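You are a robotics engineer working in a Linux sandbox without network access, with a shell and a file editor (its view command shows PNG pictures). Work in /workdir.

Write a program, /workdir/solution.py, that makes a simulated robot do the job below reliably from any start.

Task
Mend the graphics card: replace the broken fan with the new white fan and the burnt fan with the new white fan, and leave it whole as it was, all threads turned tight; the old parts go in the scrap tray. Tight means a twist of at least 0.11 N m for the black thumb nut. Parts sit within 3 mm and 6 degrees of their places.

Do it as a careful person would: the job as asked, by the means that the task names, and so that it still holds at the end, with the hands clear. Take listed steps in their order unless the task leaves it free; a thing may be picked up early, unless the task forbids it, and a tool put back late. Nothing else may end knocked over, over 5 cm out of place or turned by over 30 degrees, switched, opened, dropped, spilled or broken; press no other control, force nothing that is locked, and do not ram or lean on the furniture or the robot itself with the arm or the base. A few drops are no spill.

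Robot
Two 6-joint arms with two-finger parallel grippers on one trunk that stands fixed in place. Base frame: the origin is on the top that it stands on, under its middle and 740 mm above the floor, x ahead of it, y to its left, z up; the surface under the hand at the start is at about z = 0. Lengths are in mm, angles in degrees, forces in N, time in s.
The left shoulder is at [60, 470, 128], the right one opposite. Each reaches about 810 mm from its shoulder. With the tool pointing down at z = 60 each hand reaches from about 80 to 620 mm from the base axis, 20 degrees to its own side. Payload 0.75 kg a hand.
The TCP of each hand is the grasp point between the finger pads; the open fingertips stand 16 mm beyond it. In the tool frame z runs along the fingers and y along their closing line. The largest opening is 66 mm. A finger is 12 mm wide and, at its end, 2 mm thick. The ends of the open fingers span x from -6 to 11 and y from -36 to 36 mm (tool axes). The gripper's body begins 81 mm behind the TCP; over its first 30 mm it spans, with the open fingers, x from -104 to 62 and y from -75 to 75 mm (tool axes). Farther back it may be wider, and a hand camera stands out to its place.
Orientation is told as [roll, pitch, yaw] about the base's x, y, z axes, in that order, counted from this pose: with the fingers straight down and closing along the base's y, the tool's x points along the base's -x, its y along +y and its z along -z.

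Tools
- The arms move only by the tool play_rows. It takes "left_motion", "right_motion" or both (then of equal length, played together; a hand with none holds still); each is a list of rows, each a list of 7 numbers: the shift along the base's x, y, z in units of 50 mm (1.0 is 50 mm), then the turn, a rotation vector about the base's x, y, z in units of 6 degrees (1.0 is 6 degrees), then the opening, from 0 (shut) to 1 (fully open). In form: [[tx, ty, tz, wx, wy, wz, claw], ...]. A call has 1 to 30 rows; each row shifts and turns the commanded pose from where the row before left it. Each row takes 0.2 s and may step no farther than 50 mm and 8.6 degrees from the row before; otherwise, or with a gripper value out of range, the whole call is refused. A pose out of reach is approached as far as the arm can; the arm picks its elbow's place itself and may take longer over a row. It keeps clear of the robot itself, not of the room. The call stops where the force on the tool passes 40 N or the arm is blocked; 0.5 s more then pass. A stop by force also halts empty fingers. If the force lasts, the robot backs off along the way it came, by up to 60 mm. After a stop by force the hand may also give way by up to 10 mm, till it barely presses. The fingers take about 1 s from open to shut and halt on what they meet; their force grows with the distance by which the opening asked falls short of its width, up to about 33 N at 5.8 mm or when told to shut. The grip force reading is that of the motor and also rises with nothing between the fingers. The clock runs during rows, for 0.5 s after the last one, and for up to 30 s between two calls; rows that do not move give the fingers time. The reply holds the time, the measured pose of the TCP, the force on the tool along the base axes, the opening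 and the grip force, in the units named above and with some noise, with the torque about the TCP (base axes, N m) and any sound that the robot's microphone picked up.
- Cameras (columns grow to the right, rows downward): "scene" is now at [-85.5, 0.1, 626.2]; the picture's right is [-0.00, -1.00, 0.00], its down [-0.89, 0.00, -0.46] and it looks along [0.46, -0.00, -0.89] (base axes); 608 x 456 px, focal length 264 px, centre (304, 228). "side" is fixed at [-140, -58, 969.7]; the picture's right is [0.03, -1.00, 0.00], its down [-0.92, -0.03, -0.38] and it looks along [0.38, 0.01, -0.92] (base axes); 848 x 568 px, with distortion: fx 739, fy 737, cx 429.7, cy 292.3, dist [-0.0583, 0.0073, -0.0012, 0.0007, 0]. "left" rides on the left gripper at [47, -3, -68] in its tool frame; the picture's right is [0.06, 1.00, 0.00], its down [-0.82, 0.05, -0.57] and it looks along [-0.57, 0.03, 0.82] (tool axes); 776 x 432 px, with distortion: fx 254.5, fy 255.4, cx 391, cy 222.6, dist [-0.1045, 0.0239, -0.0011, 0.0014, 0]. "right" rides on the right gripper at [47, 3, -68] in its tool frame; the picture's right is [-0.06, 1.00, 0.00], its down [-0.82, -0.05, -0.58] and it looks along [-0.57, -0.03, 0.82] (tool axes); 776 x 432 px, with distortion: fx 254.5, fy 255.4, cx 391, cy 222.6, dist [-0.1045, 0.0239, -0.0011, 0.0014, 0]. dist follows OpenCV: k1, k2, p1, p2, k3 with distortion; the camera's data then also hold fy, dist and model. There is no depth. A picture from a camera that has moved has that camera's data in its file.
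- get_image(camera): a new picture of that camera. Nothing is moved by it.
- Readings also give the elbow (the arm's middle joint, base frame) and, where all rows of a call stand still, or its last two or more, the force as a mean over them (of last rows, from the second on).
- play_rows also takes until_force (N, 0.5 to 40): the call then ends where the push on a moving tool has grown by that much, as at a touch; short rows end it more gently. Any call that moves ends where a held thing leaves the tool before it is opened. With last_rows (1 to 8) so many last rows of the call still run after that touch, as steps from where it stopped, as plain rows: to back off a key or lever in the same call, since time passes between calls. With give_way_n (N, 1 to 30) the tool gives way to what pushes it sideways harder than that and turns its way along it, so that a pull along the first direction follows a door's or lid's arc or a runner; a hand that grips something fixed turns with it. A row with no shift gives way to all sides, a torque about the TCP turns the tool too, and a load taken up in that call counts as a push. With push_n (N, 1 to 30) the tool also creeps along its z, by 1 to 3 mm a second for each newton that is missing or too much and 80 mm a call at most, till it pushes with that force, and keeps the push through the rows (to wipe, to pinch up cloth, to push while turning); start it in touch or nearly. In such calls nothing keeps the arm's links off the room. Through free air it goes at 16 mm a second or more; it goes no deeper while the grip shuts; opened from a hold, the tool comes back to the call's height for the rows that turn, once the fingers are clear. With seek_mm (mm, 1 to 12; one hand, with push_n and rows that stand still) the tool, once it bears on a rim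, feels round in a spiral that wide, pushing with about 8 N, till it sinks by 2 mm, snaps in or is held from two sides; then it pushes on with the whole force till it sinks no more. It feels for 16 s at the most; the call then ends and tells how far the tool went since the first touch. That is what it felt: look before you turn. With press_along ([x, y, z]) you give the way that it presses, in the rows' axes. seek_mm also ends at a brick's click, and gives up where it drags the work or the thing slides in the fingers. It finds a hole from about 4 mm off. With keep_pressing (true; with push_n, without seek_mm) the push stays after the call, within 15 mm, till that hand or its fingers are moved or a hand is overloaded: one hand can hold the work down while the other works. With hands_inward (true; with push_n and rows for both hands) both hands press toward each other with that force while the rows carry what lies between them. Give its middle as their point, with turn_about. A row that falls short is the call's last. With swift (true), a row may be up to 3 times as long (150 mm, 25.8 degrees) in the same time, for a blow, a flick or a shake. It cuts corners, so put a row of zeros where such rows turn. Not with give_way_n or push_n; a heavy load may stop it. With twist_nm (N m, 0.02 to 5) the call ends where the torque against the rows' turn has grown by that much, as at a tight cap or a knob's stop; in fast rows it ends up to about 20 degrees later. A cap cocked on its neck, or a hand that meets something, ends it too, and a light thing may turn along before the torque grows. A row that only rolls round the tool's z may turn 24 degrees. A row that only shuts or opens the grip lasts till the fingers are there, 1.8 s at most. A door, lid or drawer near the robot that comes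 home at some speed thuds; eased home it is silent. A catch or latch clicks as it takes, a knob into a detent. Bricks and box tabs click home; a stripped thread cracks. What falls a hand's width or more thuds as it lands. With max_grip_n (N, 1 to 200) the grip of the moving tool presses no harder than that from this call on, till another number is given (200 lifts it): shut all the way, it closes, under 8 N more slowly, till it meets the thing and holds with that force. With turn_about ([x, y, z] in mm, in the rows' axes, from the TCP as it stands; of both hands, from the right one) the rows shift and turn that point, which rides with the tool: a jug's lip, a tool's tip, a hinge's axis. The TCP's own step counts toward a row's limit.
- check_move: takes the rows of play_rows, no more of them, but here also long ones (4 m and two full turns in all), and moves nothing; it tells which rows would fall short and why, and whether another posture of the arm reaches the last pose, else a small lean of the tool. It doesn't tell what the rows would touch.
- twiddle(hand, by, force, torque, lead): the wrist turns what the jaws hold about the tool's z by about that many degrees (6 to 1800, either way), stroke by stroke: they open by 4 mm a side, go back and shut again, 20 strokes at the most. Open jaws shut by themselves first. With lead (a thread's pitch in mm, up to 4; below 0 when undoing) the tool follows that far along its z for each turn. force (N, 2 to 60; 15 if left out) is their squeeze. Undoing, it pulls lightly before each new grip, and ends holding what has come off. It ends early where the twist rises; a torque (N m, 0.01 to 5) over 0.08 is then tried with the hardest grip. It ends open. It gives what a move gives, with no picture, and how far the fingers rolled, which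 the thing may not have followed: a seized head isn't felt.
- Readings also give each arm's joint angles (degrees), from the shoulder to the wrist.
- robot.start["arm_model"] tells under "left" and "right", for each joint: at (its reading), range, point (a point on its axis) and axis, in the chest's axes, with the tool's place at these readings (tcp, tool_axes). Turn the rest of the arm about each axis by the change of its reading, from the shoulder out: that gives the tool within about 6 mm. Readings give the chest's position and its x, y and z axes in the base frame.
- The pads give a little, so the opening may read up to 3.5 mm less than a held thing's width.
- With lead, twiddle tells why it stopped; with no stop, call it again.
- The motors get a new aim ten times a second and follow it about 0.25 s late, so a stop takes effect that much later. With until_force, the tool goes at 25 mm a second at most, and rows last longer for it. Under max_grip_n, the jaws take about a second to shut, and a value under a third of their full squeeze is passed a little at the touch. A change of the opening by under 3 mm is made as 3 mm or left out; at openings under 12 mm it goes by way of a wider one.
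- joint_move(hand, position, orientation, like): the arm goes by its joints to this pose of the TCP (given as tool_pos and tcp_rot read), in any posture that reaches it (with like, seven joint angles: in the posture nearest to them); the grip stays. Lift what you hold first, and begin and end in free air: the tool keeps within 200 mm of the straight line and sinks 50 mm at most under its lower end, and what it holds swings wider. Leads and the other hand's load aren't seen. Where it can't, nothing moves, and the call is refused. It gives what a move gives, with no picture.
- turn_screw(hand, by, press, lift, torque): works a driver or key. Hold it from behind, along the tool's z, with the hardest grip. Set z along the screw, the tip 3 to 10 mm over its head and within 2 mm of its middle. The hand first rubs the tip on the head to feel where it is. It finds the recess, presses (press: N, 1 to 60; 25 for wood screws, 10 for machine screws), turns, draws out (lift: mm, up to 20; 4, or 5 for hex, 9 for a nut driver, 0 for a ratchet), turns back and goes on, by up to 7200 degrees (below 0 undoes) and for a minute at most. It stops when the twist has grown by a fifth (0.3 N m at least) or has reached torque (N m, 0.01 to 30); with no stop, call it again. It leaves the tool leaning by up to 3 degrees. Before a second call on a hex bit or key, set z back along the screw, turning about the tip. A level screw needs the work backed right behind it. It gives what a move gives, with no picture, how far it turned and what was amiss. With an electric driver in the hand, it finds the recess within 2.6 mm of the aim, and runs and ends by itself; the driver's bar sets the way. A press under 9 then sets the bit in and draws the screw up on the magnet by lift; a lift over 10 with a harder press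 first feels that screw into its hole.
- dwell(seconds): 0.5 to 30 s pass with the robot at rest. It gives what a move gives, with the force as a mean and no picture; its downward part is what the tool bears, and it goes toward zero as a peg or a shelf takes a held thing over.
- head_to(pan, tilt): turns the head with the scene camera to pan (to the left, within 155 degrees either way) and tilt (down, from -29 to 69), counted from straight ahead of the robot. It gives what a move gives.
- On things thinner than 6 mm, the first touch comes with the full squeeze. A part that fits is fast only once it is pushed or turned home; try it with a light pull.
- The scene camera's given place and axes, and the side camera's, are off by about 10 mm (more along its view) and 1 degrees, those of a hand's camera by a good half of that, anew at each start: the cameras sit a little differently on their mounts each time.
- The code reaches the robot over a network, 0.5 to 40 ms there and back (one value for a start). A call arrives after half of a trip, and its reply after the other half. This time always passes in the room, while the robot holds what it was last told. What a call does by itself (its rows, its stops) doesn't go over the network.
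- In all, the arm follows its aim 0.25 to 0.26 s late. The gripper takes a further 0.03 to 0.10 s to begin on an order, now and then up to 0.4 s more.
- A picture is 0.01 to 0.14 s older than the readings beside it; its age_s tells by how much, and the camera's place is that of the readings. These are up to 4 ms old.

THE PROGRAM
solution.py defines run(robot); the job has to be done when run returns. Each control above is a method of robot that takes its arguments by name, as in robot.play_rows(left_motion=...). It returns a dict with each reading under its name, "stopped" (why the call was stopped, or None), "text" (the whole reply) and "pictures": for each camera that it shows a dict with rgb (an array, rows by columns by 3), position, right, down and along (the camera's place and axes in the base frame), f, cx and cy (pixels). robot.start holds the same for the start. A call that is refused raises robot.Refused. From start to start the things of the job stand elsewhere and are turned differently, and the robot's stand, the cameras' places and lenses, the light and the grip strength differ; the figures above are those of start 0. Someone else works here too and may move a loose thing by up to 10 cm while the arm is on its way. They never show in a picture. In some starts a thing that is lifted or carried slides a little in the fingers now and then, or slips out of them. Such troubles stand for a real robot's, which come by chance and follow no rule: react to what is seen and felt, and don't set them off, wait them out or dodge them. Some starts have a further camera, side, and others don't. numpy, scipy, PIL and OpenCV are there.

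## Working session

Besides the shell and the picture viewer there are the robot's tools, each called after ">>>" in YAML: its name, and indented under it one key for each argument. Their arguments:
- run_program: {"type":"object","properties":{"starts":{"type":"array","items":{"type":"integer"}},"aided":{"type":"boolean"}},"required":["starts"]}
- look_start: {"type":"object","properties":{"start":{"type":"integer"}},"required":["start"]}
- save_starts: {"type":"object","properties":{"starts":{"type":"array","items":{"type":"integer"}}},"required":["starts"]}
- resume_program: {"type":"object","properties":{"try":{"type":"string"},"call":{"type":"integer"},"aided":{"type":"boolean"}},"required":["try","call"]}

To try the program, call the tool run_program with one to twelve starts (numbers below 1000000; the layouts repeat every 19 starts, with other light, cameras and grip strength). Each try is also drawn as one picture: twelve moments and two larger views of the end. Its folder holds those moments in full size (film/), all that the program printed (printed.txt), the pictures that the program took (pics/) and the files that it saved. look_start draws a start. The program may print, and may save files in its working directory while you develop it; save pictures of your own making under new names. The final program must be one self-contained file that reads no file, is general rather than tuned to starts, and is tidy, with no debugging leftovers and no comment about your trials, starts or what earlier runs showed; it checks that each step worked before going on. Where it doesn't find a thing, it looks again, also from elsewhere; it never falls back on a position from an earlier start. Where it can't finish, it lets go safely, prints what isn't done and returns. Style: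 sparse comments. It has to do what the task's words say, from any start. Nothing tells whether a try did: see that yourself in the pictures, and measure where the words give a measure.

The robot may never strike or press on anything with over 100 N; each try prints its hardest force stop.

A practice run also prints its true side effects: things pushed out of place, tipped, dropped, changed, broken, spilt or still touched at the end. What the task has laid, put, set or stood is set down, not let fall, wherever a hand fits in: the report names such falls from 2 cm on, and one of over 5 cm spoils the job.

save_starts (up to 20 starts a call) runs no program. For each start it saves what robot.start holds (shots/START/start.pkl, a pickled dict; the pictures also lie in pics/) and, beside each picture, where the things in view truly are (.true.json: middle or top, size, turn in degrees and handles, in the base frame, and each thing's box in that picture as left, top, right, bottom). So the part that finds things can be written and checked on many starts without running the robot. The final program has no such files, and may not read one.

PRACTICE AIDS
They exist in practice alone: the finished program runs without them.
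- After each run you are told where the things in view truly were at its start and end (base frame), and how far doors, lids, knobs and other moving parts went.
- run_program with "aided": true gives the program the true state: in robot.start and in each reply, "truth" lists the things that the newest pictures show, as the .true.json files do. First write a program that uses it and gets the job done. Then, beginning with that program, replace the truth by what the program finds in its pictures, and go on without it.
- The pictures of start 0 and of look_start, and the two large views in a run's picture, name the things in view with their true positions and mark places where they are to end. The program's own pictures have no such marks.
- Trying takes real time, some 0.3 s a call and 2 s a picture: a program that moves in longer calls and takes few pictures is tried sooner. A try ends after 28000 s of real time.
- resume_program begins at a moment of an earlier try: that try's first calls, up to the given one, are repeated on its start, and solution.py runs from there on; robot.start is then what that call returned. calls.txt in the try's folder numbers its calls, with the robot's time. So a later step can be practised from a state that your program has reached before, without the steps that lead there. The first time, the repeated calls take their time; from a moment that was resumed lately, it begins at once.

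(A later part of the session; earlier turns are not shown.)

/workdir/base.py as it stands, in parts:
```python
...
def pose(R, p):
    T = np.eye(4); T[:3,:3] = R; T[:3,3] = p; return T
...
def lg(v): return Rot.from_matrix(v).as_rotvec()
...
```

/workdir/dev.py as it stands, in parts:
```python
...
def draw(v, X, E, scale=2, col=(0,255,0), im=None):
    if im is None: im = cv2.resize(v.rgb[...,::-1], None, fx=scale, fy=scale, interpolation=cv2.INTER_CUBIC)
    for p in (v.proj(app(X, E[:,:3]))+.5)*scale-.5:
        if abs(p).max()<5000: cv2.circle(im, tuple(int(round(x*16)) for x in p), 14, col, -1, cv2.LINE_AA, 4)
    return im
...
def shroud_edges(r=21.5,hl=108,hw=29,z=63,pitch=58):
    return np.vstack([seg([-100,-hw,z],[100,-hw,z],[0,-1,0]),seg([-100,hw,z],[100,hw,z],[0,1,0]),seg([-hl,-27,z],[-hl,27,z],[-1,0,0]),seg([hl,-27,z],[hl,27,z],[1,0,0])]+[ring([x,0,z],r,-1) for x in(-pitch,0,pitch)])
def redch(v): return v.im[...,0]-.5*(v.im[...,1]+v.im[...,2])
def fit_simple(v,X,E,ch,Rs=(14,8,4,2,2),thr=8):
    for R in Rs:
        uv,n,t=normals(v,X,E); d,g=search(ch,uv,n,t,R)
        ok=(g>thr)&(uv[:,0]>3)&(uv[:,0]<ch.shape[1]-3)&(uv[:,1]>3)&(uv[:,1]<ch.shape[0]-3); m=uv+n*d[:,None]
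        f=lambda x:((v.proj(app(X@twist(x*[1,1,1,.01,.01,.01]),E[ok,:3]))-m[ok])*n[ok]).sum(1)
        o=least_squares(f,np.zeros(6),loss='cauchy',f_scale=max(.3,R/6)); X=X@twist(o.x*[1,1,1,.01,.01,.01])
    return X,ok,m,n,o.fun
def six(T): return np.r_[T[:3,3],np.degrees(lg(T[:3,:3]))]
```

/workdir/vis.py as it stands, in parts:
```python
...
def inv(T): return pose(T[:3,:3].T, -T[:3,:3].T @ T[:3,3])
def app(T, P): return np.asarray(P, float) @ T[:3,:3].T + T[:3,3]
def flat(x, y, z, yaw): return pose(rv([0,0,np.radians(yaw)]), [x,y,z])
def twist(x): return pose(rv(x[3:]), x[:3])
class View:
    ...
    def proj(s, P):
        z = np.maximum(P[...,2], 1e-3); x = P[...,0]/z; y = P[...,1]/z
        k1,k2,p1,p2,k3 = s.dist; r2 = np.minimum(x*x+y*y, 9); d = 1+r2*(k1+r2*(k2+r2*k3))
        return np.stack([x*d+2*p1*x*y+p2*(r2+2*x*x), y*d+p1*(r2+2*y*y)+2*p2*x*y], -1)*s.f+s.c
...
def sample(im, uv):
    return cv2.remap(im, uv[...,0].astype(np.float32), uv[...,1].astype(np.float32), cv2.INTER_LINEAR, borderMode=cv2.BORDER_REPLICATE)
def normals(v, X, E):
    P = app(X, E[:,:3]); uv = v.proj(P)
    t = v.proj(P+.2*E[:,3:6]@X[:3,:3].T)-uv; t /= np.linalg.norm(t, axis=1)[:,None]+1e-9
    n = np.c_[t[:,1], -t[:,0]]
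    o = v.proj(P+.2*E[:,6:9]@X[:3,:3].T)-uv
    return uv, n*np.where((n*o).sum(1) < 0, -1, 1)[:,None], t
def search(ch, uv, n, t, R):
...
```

View /workdir/v/a.png

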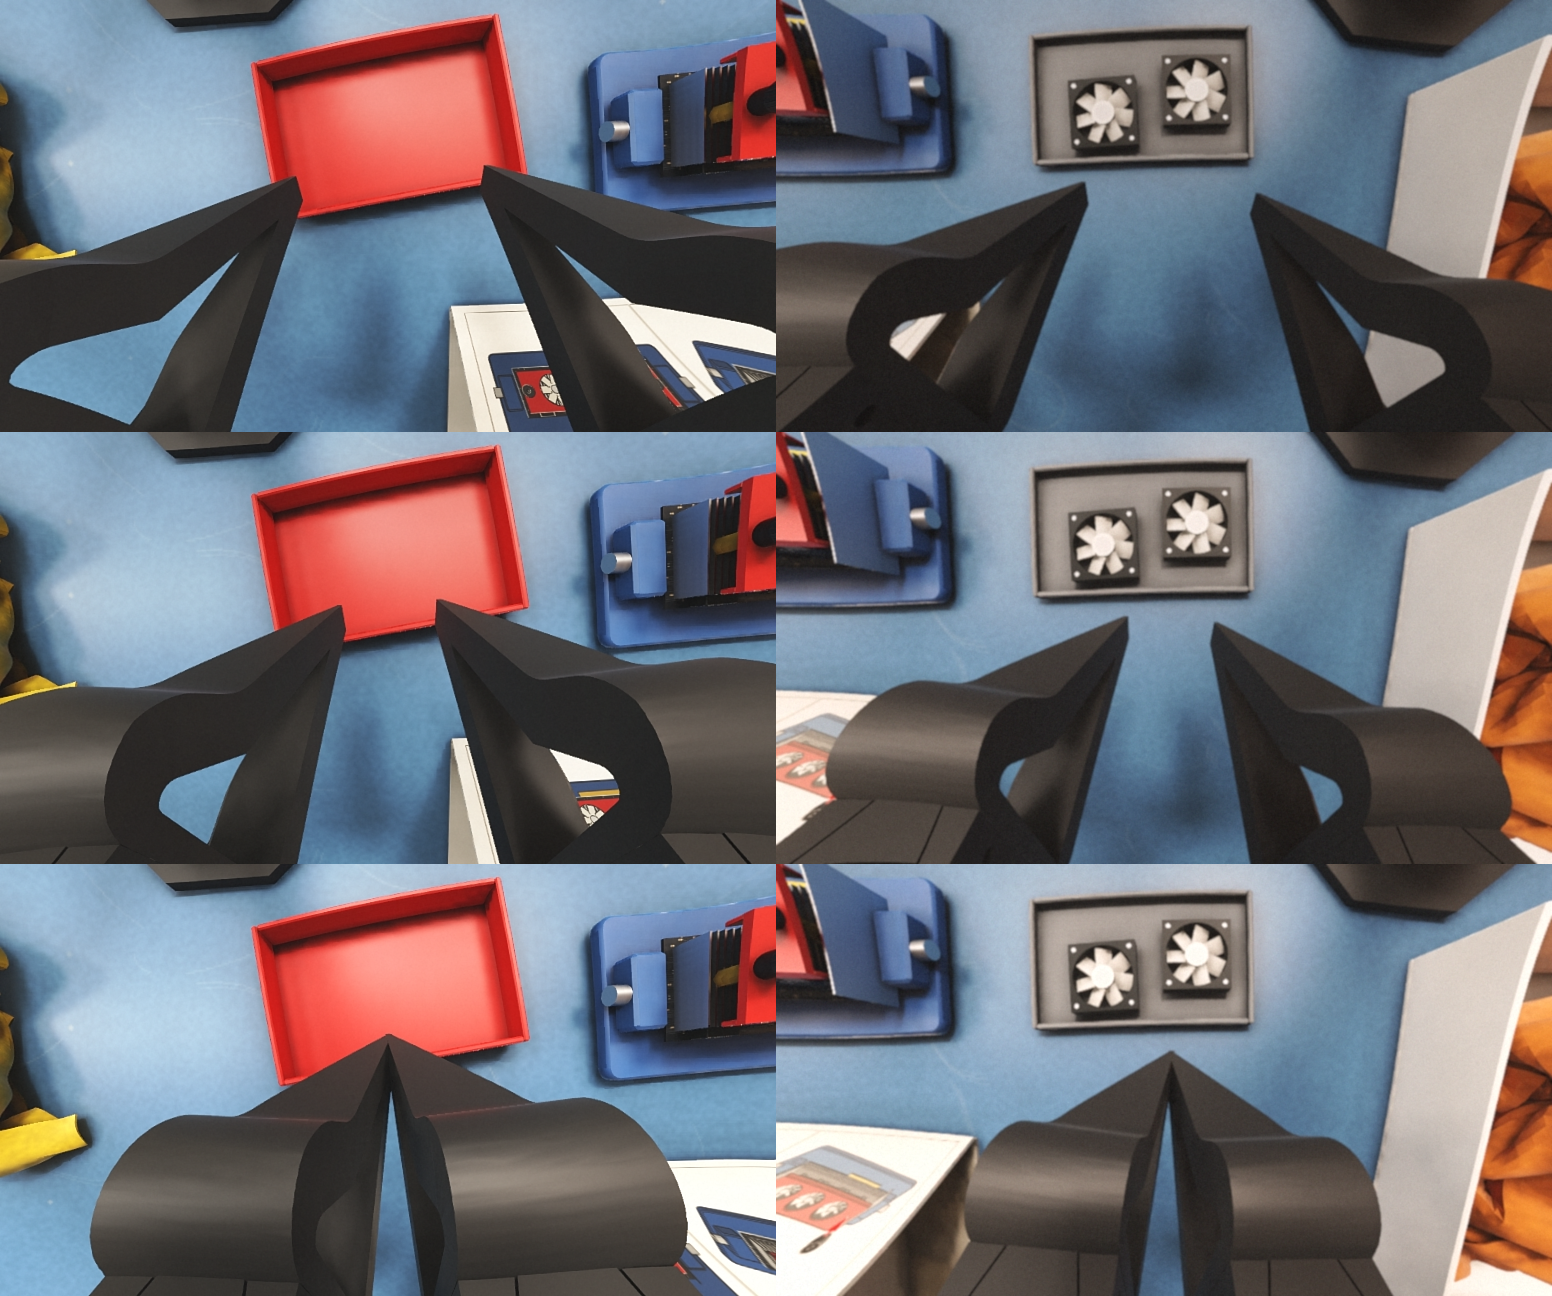

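```bash
cd /workdir; python3 - <<'EOF'
exec(open('dev.py').read())
L=pickle.load(open('runs/005_start0/log.pkl','rb'))
ims=[l['pic']['rgb'][...,::-1] for l in L]
g=lambda im:(255*(im/255.)**.6).astype(np.uint8)
a=np.hstack([ims[0][155:255,250:330],ims[0][155:255,460:540],ims[4][155:255,350:430]])
cv2.imwrite('v/a.png',cv2.resize(g(a),None,fx=7,fy=7,interpolation=cv2.INTER_CUBIC))
EOF
```

```text
(no output)
```

View /workdir/v/a.png

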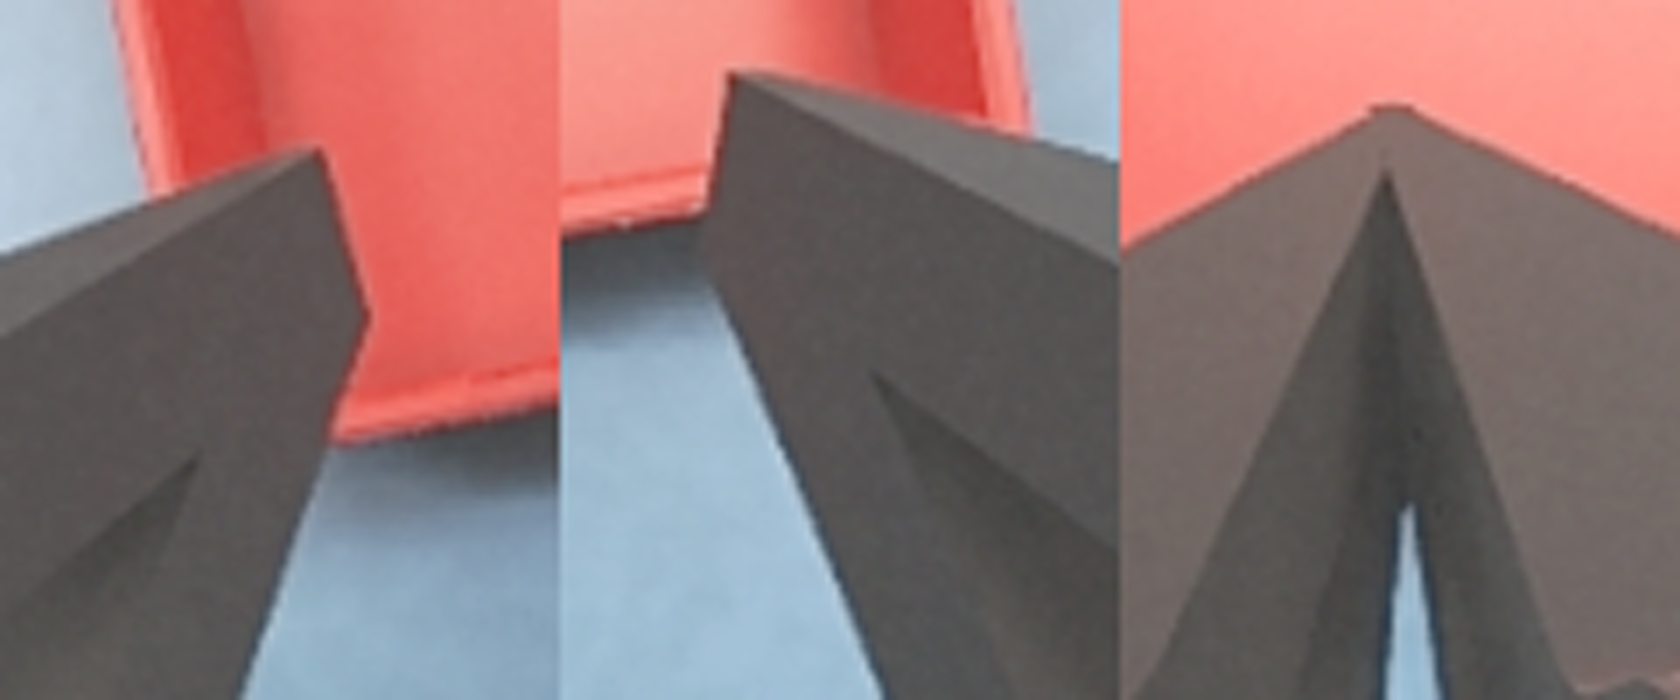

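```bash
cd /workdir; cat > fing1.py <<'EOF'
exec(open('dev.py').read())
L=pickle.load(open('runs/005_start0/log.pkl','rb'))
MN={}
for h in ('left','right'):
    Ms=[inv(l['T'])@View(l['pic']).T for l in L if l['h']==h]
    MN[h]=pose(Rot.from_matrix([M[:3,:3] for M in Ms]).mean().as_matrix(),np.median([M[:3,3] for M in Ms],0)); print(h,six(MN[h]))
def fing(p,w):
    # p: A0(x,y) at z=15, A1(x,y) at z=-10, B0(x,y,z), B1(x,y,z), C1(x,y) at z=-30
    A0=np.array([p[0],p[1],15]);A1=np.array([p[2],p[3],-10]);B0=p[4:7];B1=p[7:10];C1=np.array([p[10],p[11],-30])
    def sg(a,b,n,k,u0,u1):
        u=np.linspace(u0,u1,k); return np.hstack([a+u[:,None]*(b-a),np.tile((b-a)/np.linalg.norm(b-a),(k,1)),np.tile(n,(k,1))])
    E=np.vstack([sg(A0,A1,[1,0,.5],24,.05,1),sg(B0,B1,[0,-.2,1],8,.2,.8),sg(B1,C1,[-1,0,0],30,.04,1)])
    E[:,1]+=w/2
    return np.vstack([E,E*np.tile([1,-1,1],3)])
p0=np.array([6,1,10,9, 6,0,16,-6,0,16,-14,0.])
if __name__=='__main__':
    ims=[]
    for i in (0,13):
        l=L[i]; v=View(l['pic']); ims.append(draw(v,inv(MN[l['h']]),fing(p0,l['w']))[250:])
    cv2.imwrite('v/a.png',np.vstack(ims))
EOF
python3 fing1.py
```

```text
left [ 47.22  -2.98 -70.21 -28.11 -26.45  83.61]
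right [ 47.65   3.46 -68.31 -26.88 -28.54  90.21]
```

View /workdir/v/a.png

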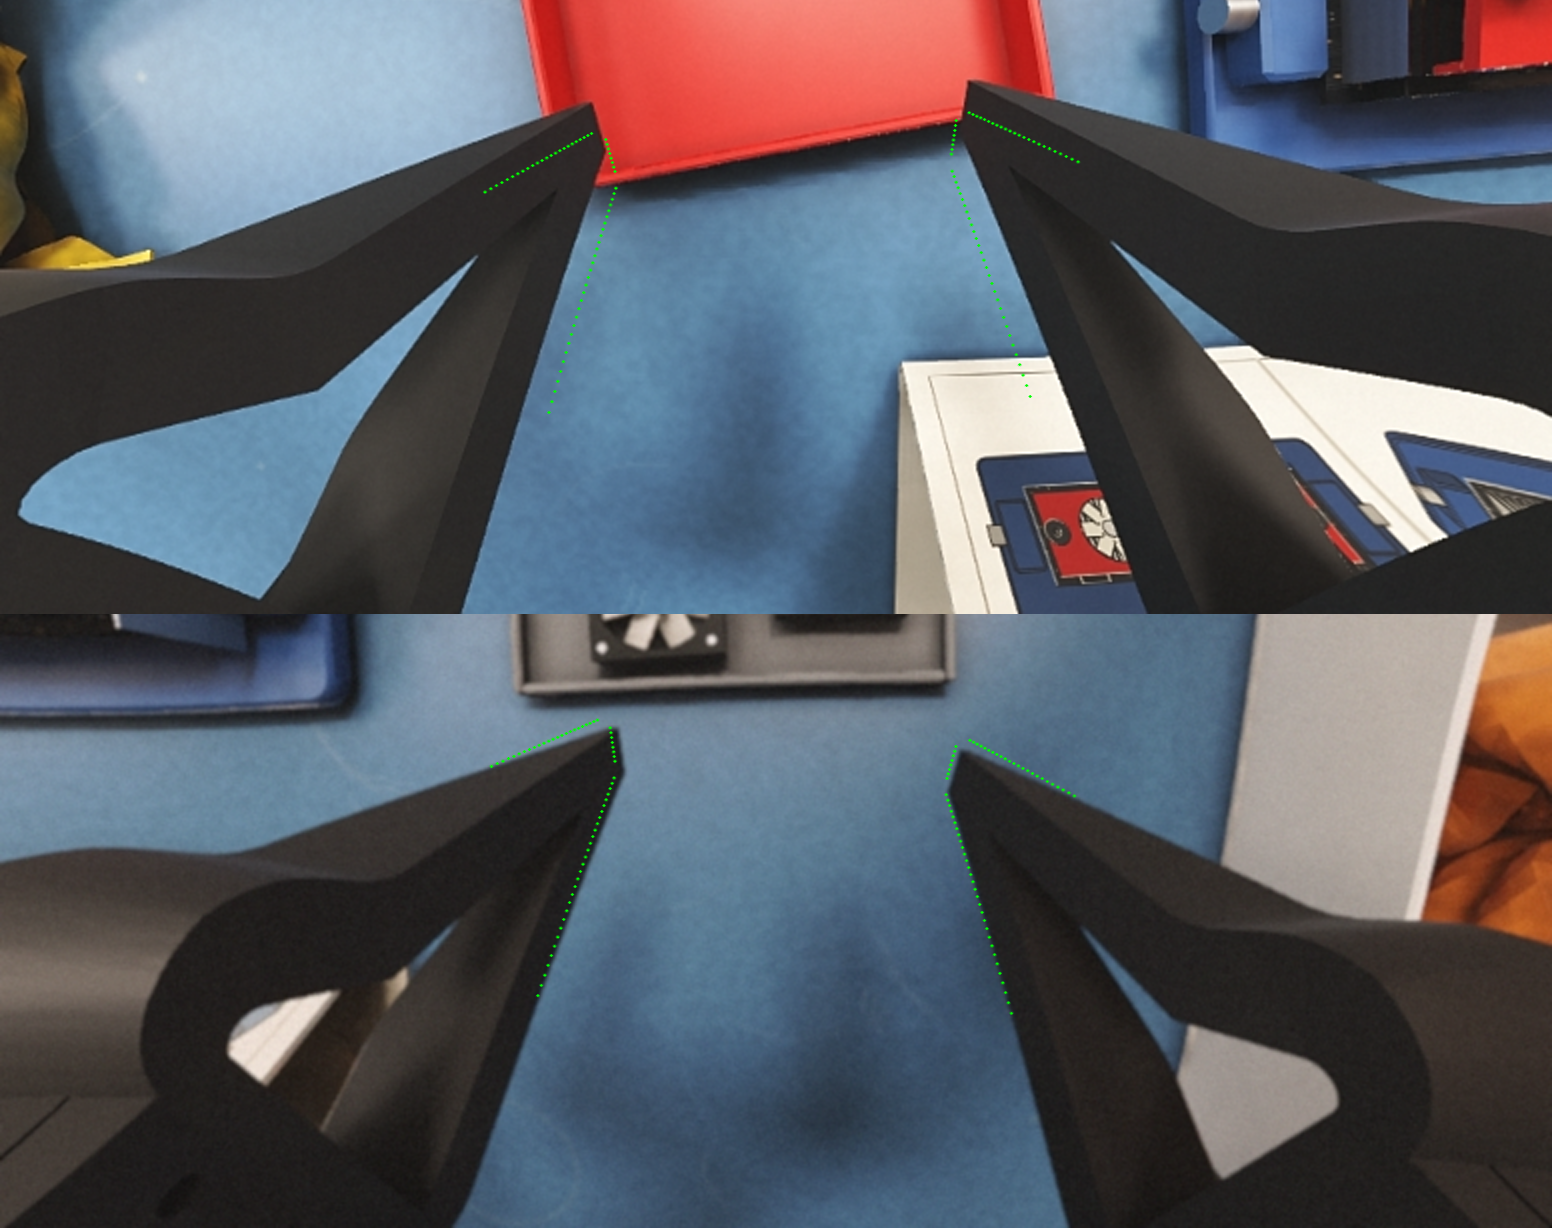

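```bash
cd /workdir; cat > fing2.py <<'EOF'
exec(open('fing1.py').read().split("if __name__")[0].replace("p[3],-10","p[3],-22").replace("p[11],-30","p[11],-45"))
p0=np.array([6,.5,14,13, 6,0,16,-6,0,16,-17,0.])
def darkch(v): return -v.im.max(2)
def coarse(v,M,E):
    ch=cv2.GaussianBlur(np.clip(v.im.max(2),40,100),(0,0),2.)
    uv,n,t=normals(v,inv(M),E)
    g=np.stack(np.meshgrid(np.arange(-12,12.1,1),np.arange(-12,12.1,1),np.arange(-16,16.1,2)),-1).reshape(-1,3)
    P=app(inv(M),E[:,:3]); U=v.proj(P[None]+g[:,None])
    sc=(sample(ch,U+3*n)-sample(ch,U-3*n)).mean(1)
    return M@pose(np.eye(3),-g[sc.argmax()])
groups=[]
for h,idx in (('right',range(0,6)),('left',range(13,19))):
    groups.append(dict(h=h,vs=[(View(L[i]['pic']),L[i]['w']) for i in idx if L[i]['w']>5]))
for s in range(1,19):
    st=pickle.load(open(f'shots/{s}/start.pkl','rb'))
    for h in ('left','right'): groups.append(dict(h=h,vs=[(View(st['pictures'][h]),66.)]))
for g in groups: g['M']=coarse(g['vs'][0][0],MN[g['h']],fing(p0,66))
p=p0.copy(); S=np.array([1,1,1,.01,.01,.01])
from scipy.sparse import lil_matrix
for R in (14,8,4,3,2):
    obs=[]
    for k,g in enumerate(groups):
        for v,w in g['vs']:
            E=fing(p,w); uv,n,t=normals(v,inv(g['M']),E); d,st=search(darkch(v),uv,n,t,R); ok=(st>5)&(uv[:,1]<428)
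            obs.append((k,v,w,ok,uv+n*d[:,None],n))
    def f(x):
        out=[]
        for k,v,w,ok,m,n in obs:
            M=groups[k]['M']@twist(x[12+6*k:18+6*k]*S)
            out.append(((v.proj(app(inv(M),fing(x[:12],w)[ok,:3]))-m[ok])*n[ok]).sum(1))
        for k,g in enumerate(groups):
            out.append(six(inv(MN[g['h']])@g['M']@twist(x[12+6*k:18+6*k]*S))/[4,4,6,.6,.6,.6]*.4)
        out.append((x[:12]-p0)*.02)
        return np.concatenate(out)
    o=least_squares(f,np.r_[p,np.zeros(6*len(groups))],loss='soft_l1',f_scale=max(.3,R/6),max_nfev=15)
    p=o.x[:12]
    for k,g in enumerate(groups): g['M']=g['M']@twist(o.x[12+6*k:18+6*k]*S)
    print(R,p,np.median(abs(o.fun)))
D=np.array([six(inv(MN[g['h']])@g['M']) for g in groups]); print(D[:6]); print(D.mean(0),D.std(0))
pickle.dump((p,[(g['h'],g['M']) for g in groups],MN),open('fing.pkl','wb'))
cv2.imwrite('v/a.png',np.vstack([draw(groups[k]['vs'][0][0],inv(groups[k]['M']),fing(p,66))[250:] for k in (0,1)]))
EOF
time python3 fing2.py
```

```text
left [ 47.22  -2.98 -70.21 -28.11 -26.45  83.61]
right [ 47.65   3.46 -68.31 -26.88 -28.54  90.21]
14 [  8.28   2.2   15.73  18.07  -3.71   0.    16.92  -2.17  -0.04  16.92 -23.64   5.66] 0.15359629324597135
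8 [  8.48   1.51  15.71  18.27 -21.16   0.52  12.05  -1.26  -0.07  14.24 -22.99   6.02] 0.10715597813768907
4 [   8.42    1.57   15.72   18.12 -287.88   14.41  -22.16   -2.81    0.33   10.7   -23.15    6.01] 0.09210405958142093
3 [   8.36    1.65   15.7    18.08 -101.78    0.28  -15.31   -3.37    0.46    9.43  -23.24    6.03] 0.07791853214131789
2 [  8.31   1.63  15.69  18.01 -18.5    3.78  11.08  -3.13   0.39  10.02 -23.22   6.02] 0.07280307817769183
[[-0.15  2.31  2.64 -0.28  0.05  0.05]
 [ 0.15 -3.45 -4.8   0.03 -0.5  -0.59]
 [ 1.12 -6.53  0.11  0.12  0.3  -0.23]
 [ 1.77 -1.66  3.15 -0.07 -0.73  0.26]
 [ 1.75 -2.6  -0.75  0.57  1.01 -0.27]
 [-1.2  -1.79  6.72 -0.04 -1.   -0.14]]
[-0.15  0.16 -0.15 -0.01 -0.08 -0.05] [3.85 3.4  6.64 0.36 0.48 0.28]
real	2m9.783s
user	2m23.121s
sys	0m0.966s
```

View /workdir/v/a.png

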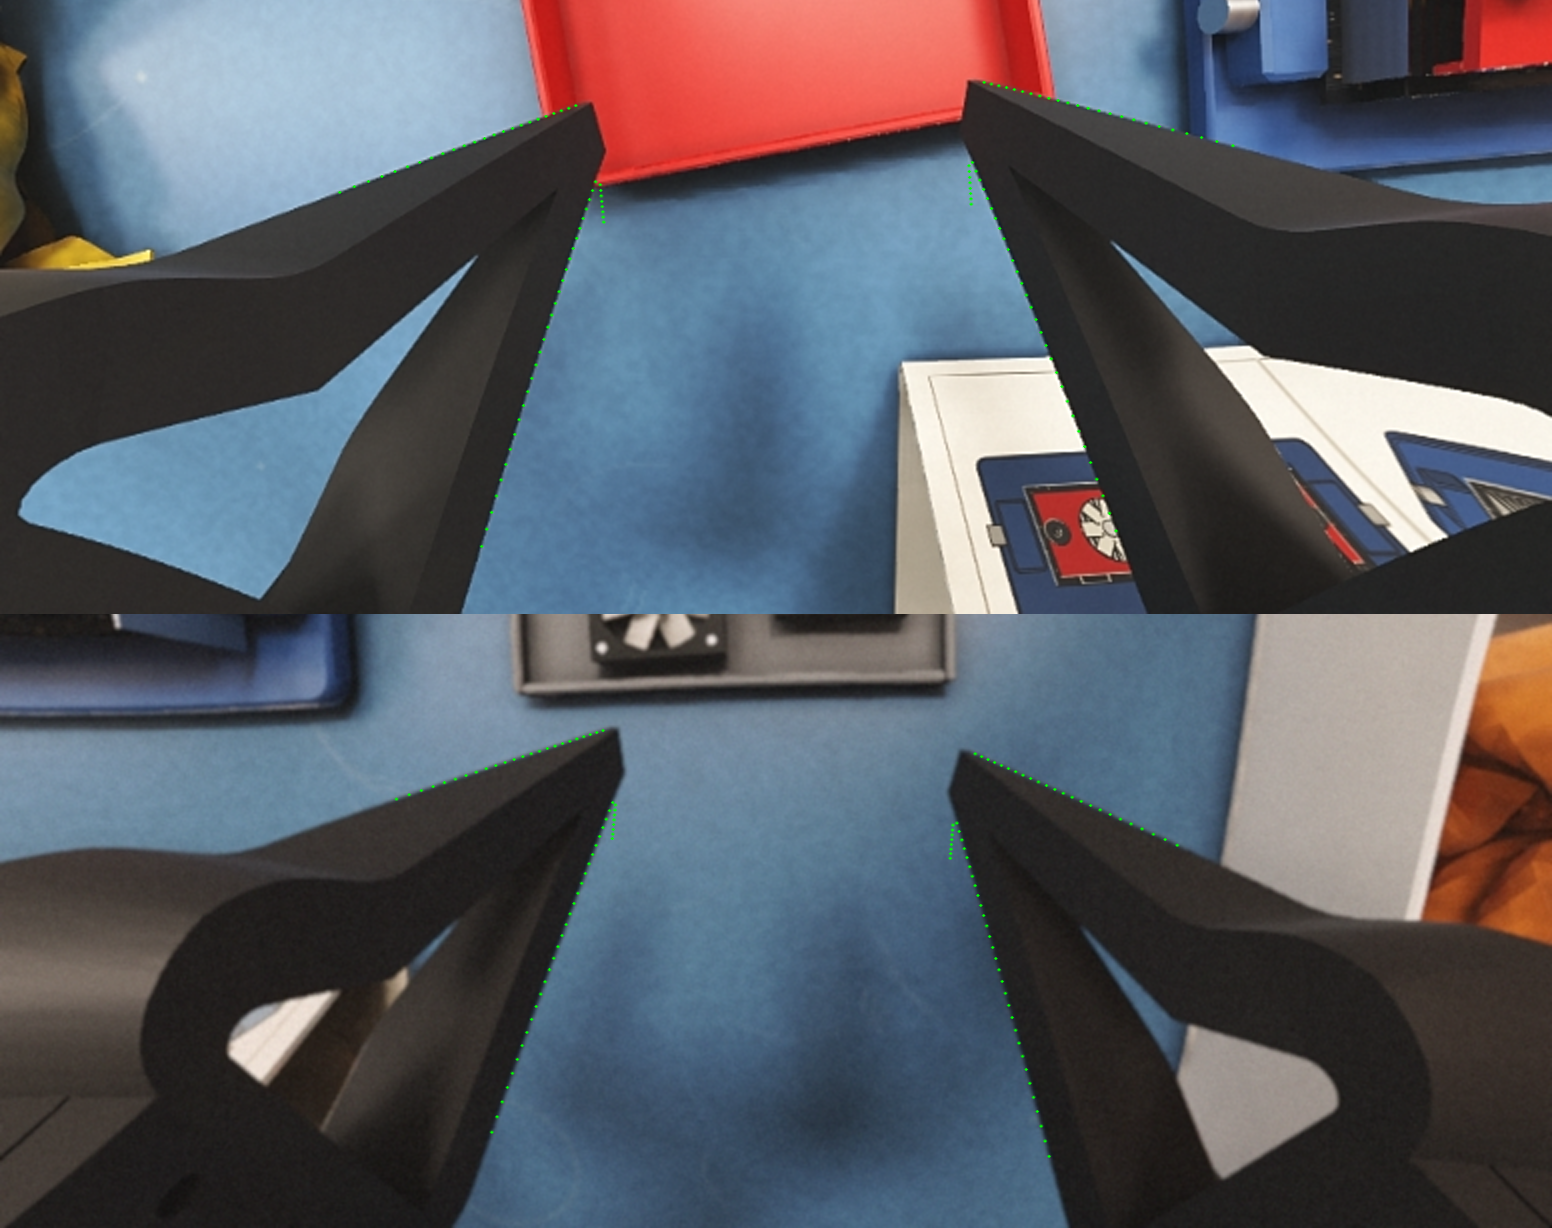

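```bash
cd /workdir; cat > fing3.py <<'EOF'
exec(open('dev.py').read())
from scipy.sparse import lil_matrix
L=pickle.load(open('runs/005_start0/log.pkl','rb'))
_,Ms,MN=pickle.load(open('fing.pkl','rb'))
def fing(p,w):
    A0=np.array([p[0],p[1],14]);A1=np.array([p[2],p[3],-22]);B0=np.array([6.5,p[4],p[5]]);B1=np.array([0.5,p[6],p[7]]);C0=np.array([p[8],p[9],13]);C1=np.array([p[10],p[11],-45])
    def sg(a,b,n,k):
        u=np.linspace(0,1,k); return np.hstack([a+u[:,None]*(b-a),np.tile((b-a)/np.linalg.norm(b-a),(k,1)),np.tile(n,(k,1))])
    E=np.vstack([sg(A0,A1,[1,0,.5],24),sg(B0,B1,[0,-.2,1],8),sg(C0,C1,[-1,0,0],30)])
    E[:,1]+=w/2
    return np.vstack([E,E*np.tile([1,-1,1],3)])
p0=np.array([8.5,2,15.7,18, 0,17,0,17,-2,0,-23.2,6.])
def darkch(v): return -v.im.max(2)
groups=[]
for h,idx in (('right',range(0,6)),('left',range(13,19))):
    groups.append(dict(h=h,vs=[(View(L[i]['pic']),L[i]['w']) for i in idx if L[i]['w']>5]))
for s in range(1,19):
    st=pickle.load(open(f'shots/{s}/start.pkl','rb'))
    for h in ('left','right'): groups.append(dict(h=h,vs=[(View(st['pictures'][h]),66.)]))
for g,(h,M) in zip(groups,Ms): g['M']=M
p=p0.copy(); S=np.array([1,1,1,.01,.01,.01])
for R in (4,3,2):
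    obs=[]
    for k,g in enumerate(groups):
        for v,w in g['vs']:
            E=fing(p,w); uv,n,t=normals(v,inv(g['M']),E); d,st=search(darkch(v),uv,n,t,R); ok=(st>5)&(uv[:,1]<428)
            obs.append((k,v,w,ok,uv+n*d[:,None],n))
    def f(x):
        out=[]; F={w:fing(x[:12],w) for w in {o[2] for o in obs}}
        MM=[g['M']@twist(x[12+6*k:18+6*k]*S) for k,g in enumerate(groups)]
        for k,v,w,ok,m,n in obs:
            out.append(((v.proj(app(inv(MM[k]),F[w][ok,:3]))-m[ok])*n[ok]).sum(1))
        for k,g in enumerate(groups):
            out.append(six(inv(MN[g['h']])@MM[k])/[4,4,6,.6,.6,.6]*.4)
        out.append((x[:12]-p0)*.02)
        return np.concatenate(out)
    ks=np.concatenate([np.full(o[3].sum(),o[0]) for o in obs]+[np.repeat(np.arange(len(groups)),6),np.zeros(12,int)])
    x=np.r_[p,np.zeros(6*len(groups))]
    for it in range(4):
        r=f(x); Jm=np.zeros((len(r),len(x)))
        for j in range(12): d=np.zeros(len(x)); d[j]=1e-3; Jm[:,j]=(f(x+d)-r)/1e-3
        for j in range(6): d=np.zeros(len(x)); d[12+j::6]=1e-3; Jm[np.arange(len(r)),12+6*ks+j]=(f(x+d)-r)/1e-3
        W=1/(1+(r/max(.3,R/6))**2); W[-12-6*len(groups):]=1
        x-=np.linalg.solve(Jm.T@(W[:,None]*Jm),Jm.T@(W*r))
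    p=x[:12]
    for k,g in enumerate(groups): g['M']=g['M']@twist(x[12+6*k:18+6*k]*S)
    print(R,p,np.median(abs(r)))
D=np.array([six(inv(MN[g['h']])@g['M']) for g in groups]); print(D[:2]); print(D.mean(0),D.std(0))
pickle.dump((p,[(g['h'],g['M']) for g in groups],MN),open('fing3.pkl','wb'))
cv2.imwrite('v/a.png',np.vstack([draw(groups[k]['vs'][0][0],inv(groups[k]['M']),fing(p,66),4)[600:1000,1000:2200] for k in (0,1)]))
C=flat(241,-37,0,-85)
for k,h in enumerate(('right','left')):
    M=groups[k]['M']; Ts=[]
    for l in L:
        if l['h']==h and l['tag']=='roll':
            v=View(l['pic']); Tr=v.T@inv(MN[h])
            X,ok,m,n,res=fit_simple(v,inv(Tr@M)@C,shroud_edges(21.8),redch(v),Rs=(20,14,8,4,2,2))
            Tt=C@inv(X)@inv(M); print(h,ok.sum(),'%.2f'%np.median(abs(res)),Tt[:3,3]-Tr[:3,3],np.degrees(lg(Tt[:3,:3]@Tr[:3,:3].T)),l['q'])
EOF
time python3 fing3.py
```

```text
4 [  8.45   2.14  15.64  18.05   0.04  15.15  -0.04  14.99  -2.34   0.15 -23.43   6.03] 0.07660796108932377
3 [  8.55   2.13  15.74  18.01   0.04  15.12  -0.06  14.9   -2.21   0.14 -23.28   6.02] 0.0741631058162198
2 [  8.54   2.16  15.74  18.     0.04  15.12  -0.06  14.9   -2.23   0.15 -23.28   6.02] 0.0729110883117728
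[[-0.15  2.15  2.91 -0.3   0.05  0.04]
 [ 0.15 -3.53 -4.63  0.04 -0.51 -0.6 ]]
[-0.13  0.04  0.08 -0.01 -0.1  -0.05] [3.85 3.39 6.63 0.35 0.48 0.28]
right 237 0.11 [ 4.4  -5.9  -2.69] [-2.1   0.38  2.95] [ 66.52  22.42  74.48   0.91  83.86 -17.93]
right 218 0.11 [ 6.46 -5.6  -2.46] [-2.15  1.83  3.02] [66.78 22.6  74.18  0.56 83.46 11.67]
right 242 0.12 [ 6.24 -4.91 -2.94] [-2.3   1.31  2.89] [66.99 22.63 74.14  0.14 83.7  41.53]
right 258 0.13 [ 6.79 -5.18 -2.71] [-2.14  1.34  2.9 ] [67.32 22.61 74.25 -0.62 83.57 72.35]
right 219 0.09 [ 6.81 -5.07 -2.44] [-2.13  1.16  2.94] [ 67.5   22.75  73.95  -1.09  84.25 102.28]
right 197 0.11 [ 5.44 -5.61 -2.99] [-2.21  0.09  2.97] [ 67.5   23.11  73.38  -1.04  84.98 132.26]
right 197 0.15 [ 5.6  -6.29 -2.4 ] [-2.01 -0.05  2.98] [ 67.5   23.31  72.94  -0.86  85.43 162.23]
left 226 0.14 [-2.79 -5.31 -1.08] [-1.36 -0.13 -0.39] [ 69.34  40.9   42.36   1.58  97.83 -14.79]
left 243 0.18 [-0.41 -4.2  -0.63] [-1.79  1.17 -0.57] [69.42 41.4  42.34  1.16 97.15 14.52]
left 253 0.17 [ 0.68 -5.15 -1.13] [-1.62  1.85 -0.51] [69.74 41.08 44.09  0.66 95.93 44.67]
left 261 0.29 [ 2.34 -4.56 -1.32] [-1.88  2.56 -0.56] [70.07 40.87 44.38 -0.25 95.83 74.81]
left 249 0.19 [ 2.38 -4.77 -0.5 ] [-1.73  2.84 -0.58] [ 70.2   40.8   43.75  -0.72  96.46 104.9 ]
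left 245 0.18 [ 1.13 -5.16 -0.76] [-1.38  1.89 -0.5 ] [ 70.56  40.85  42.45  -1.46  97.88 135.23]
left 229 0.17 [-2.36 -4.77 -1.29] [-1.2  -0.12 -0.48] [ 70.57  41.75  40.91  -1.35  98.91 165.32]
real	0m4.192s
user	0m5.191s
sys	0m0.266s
```

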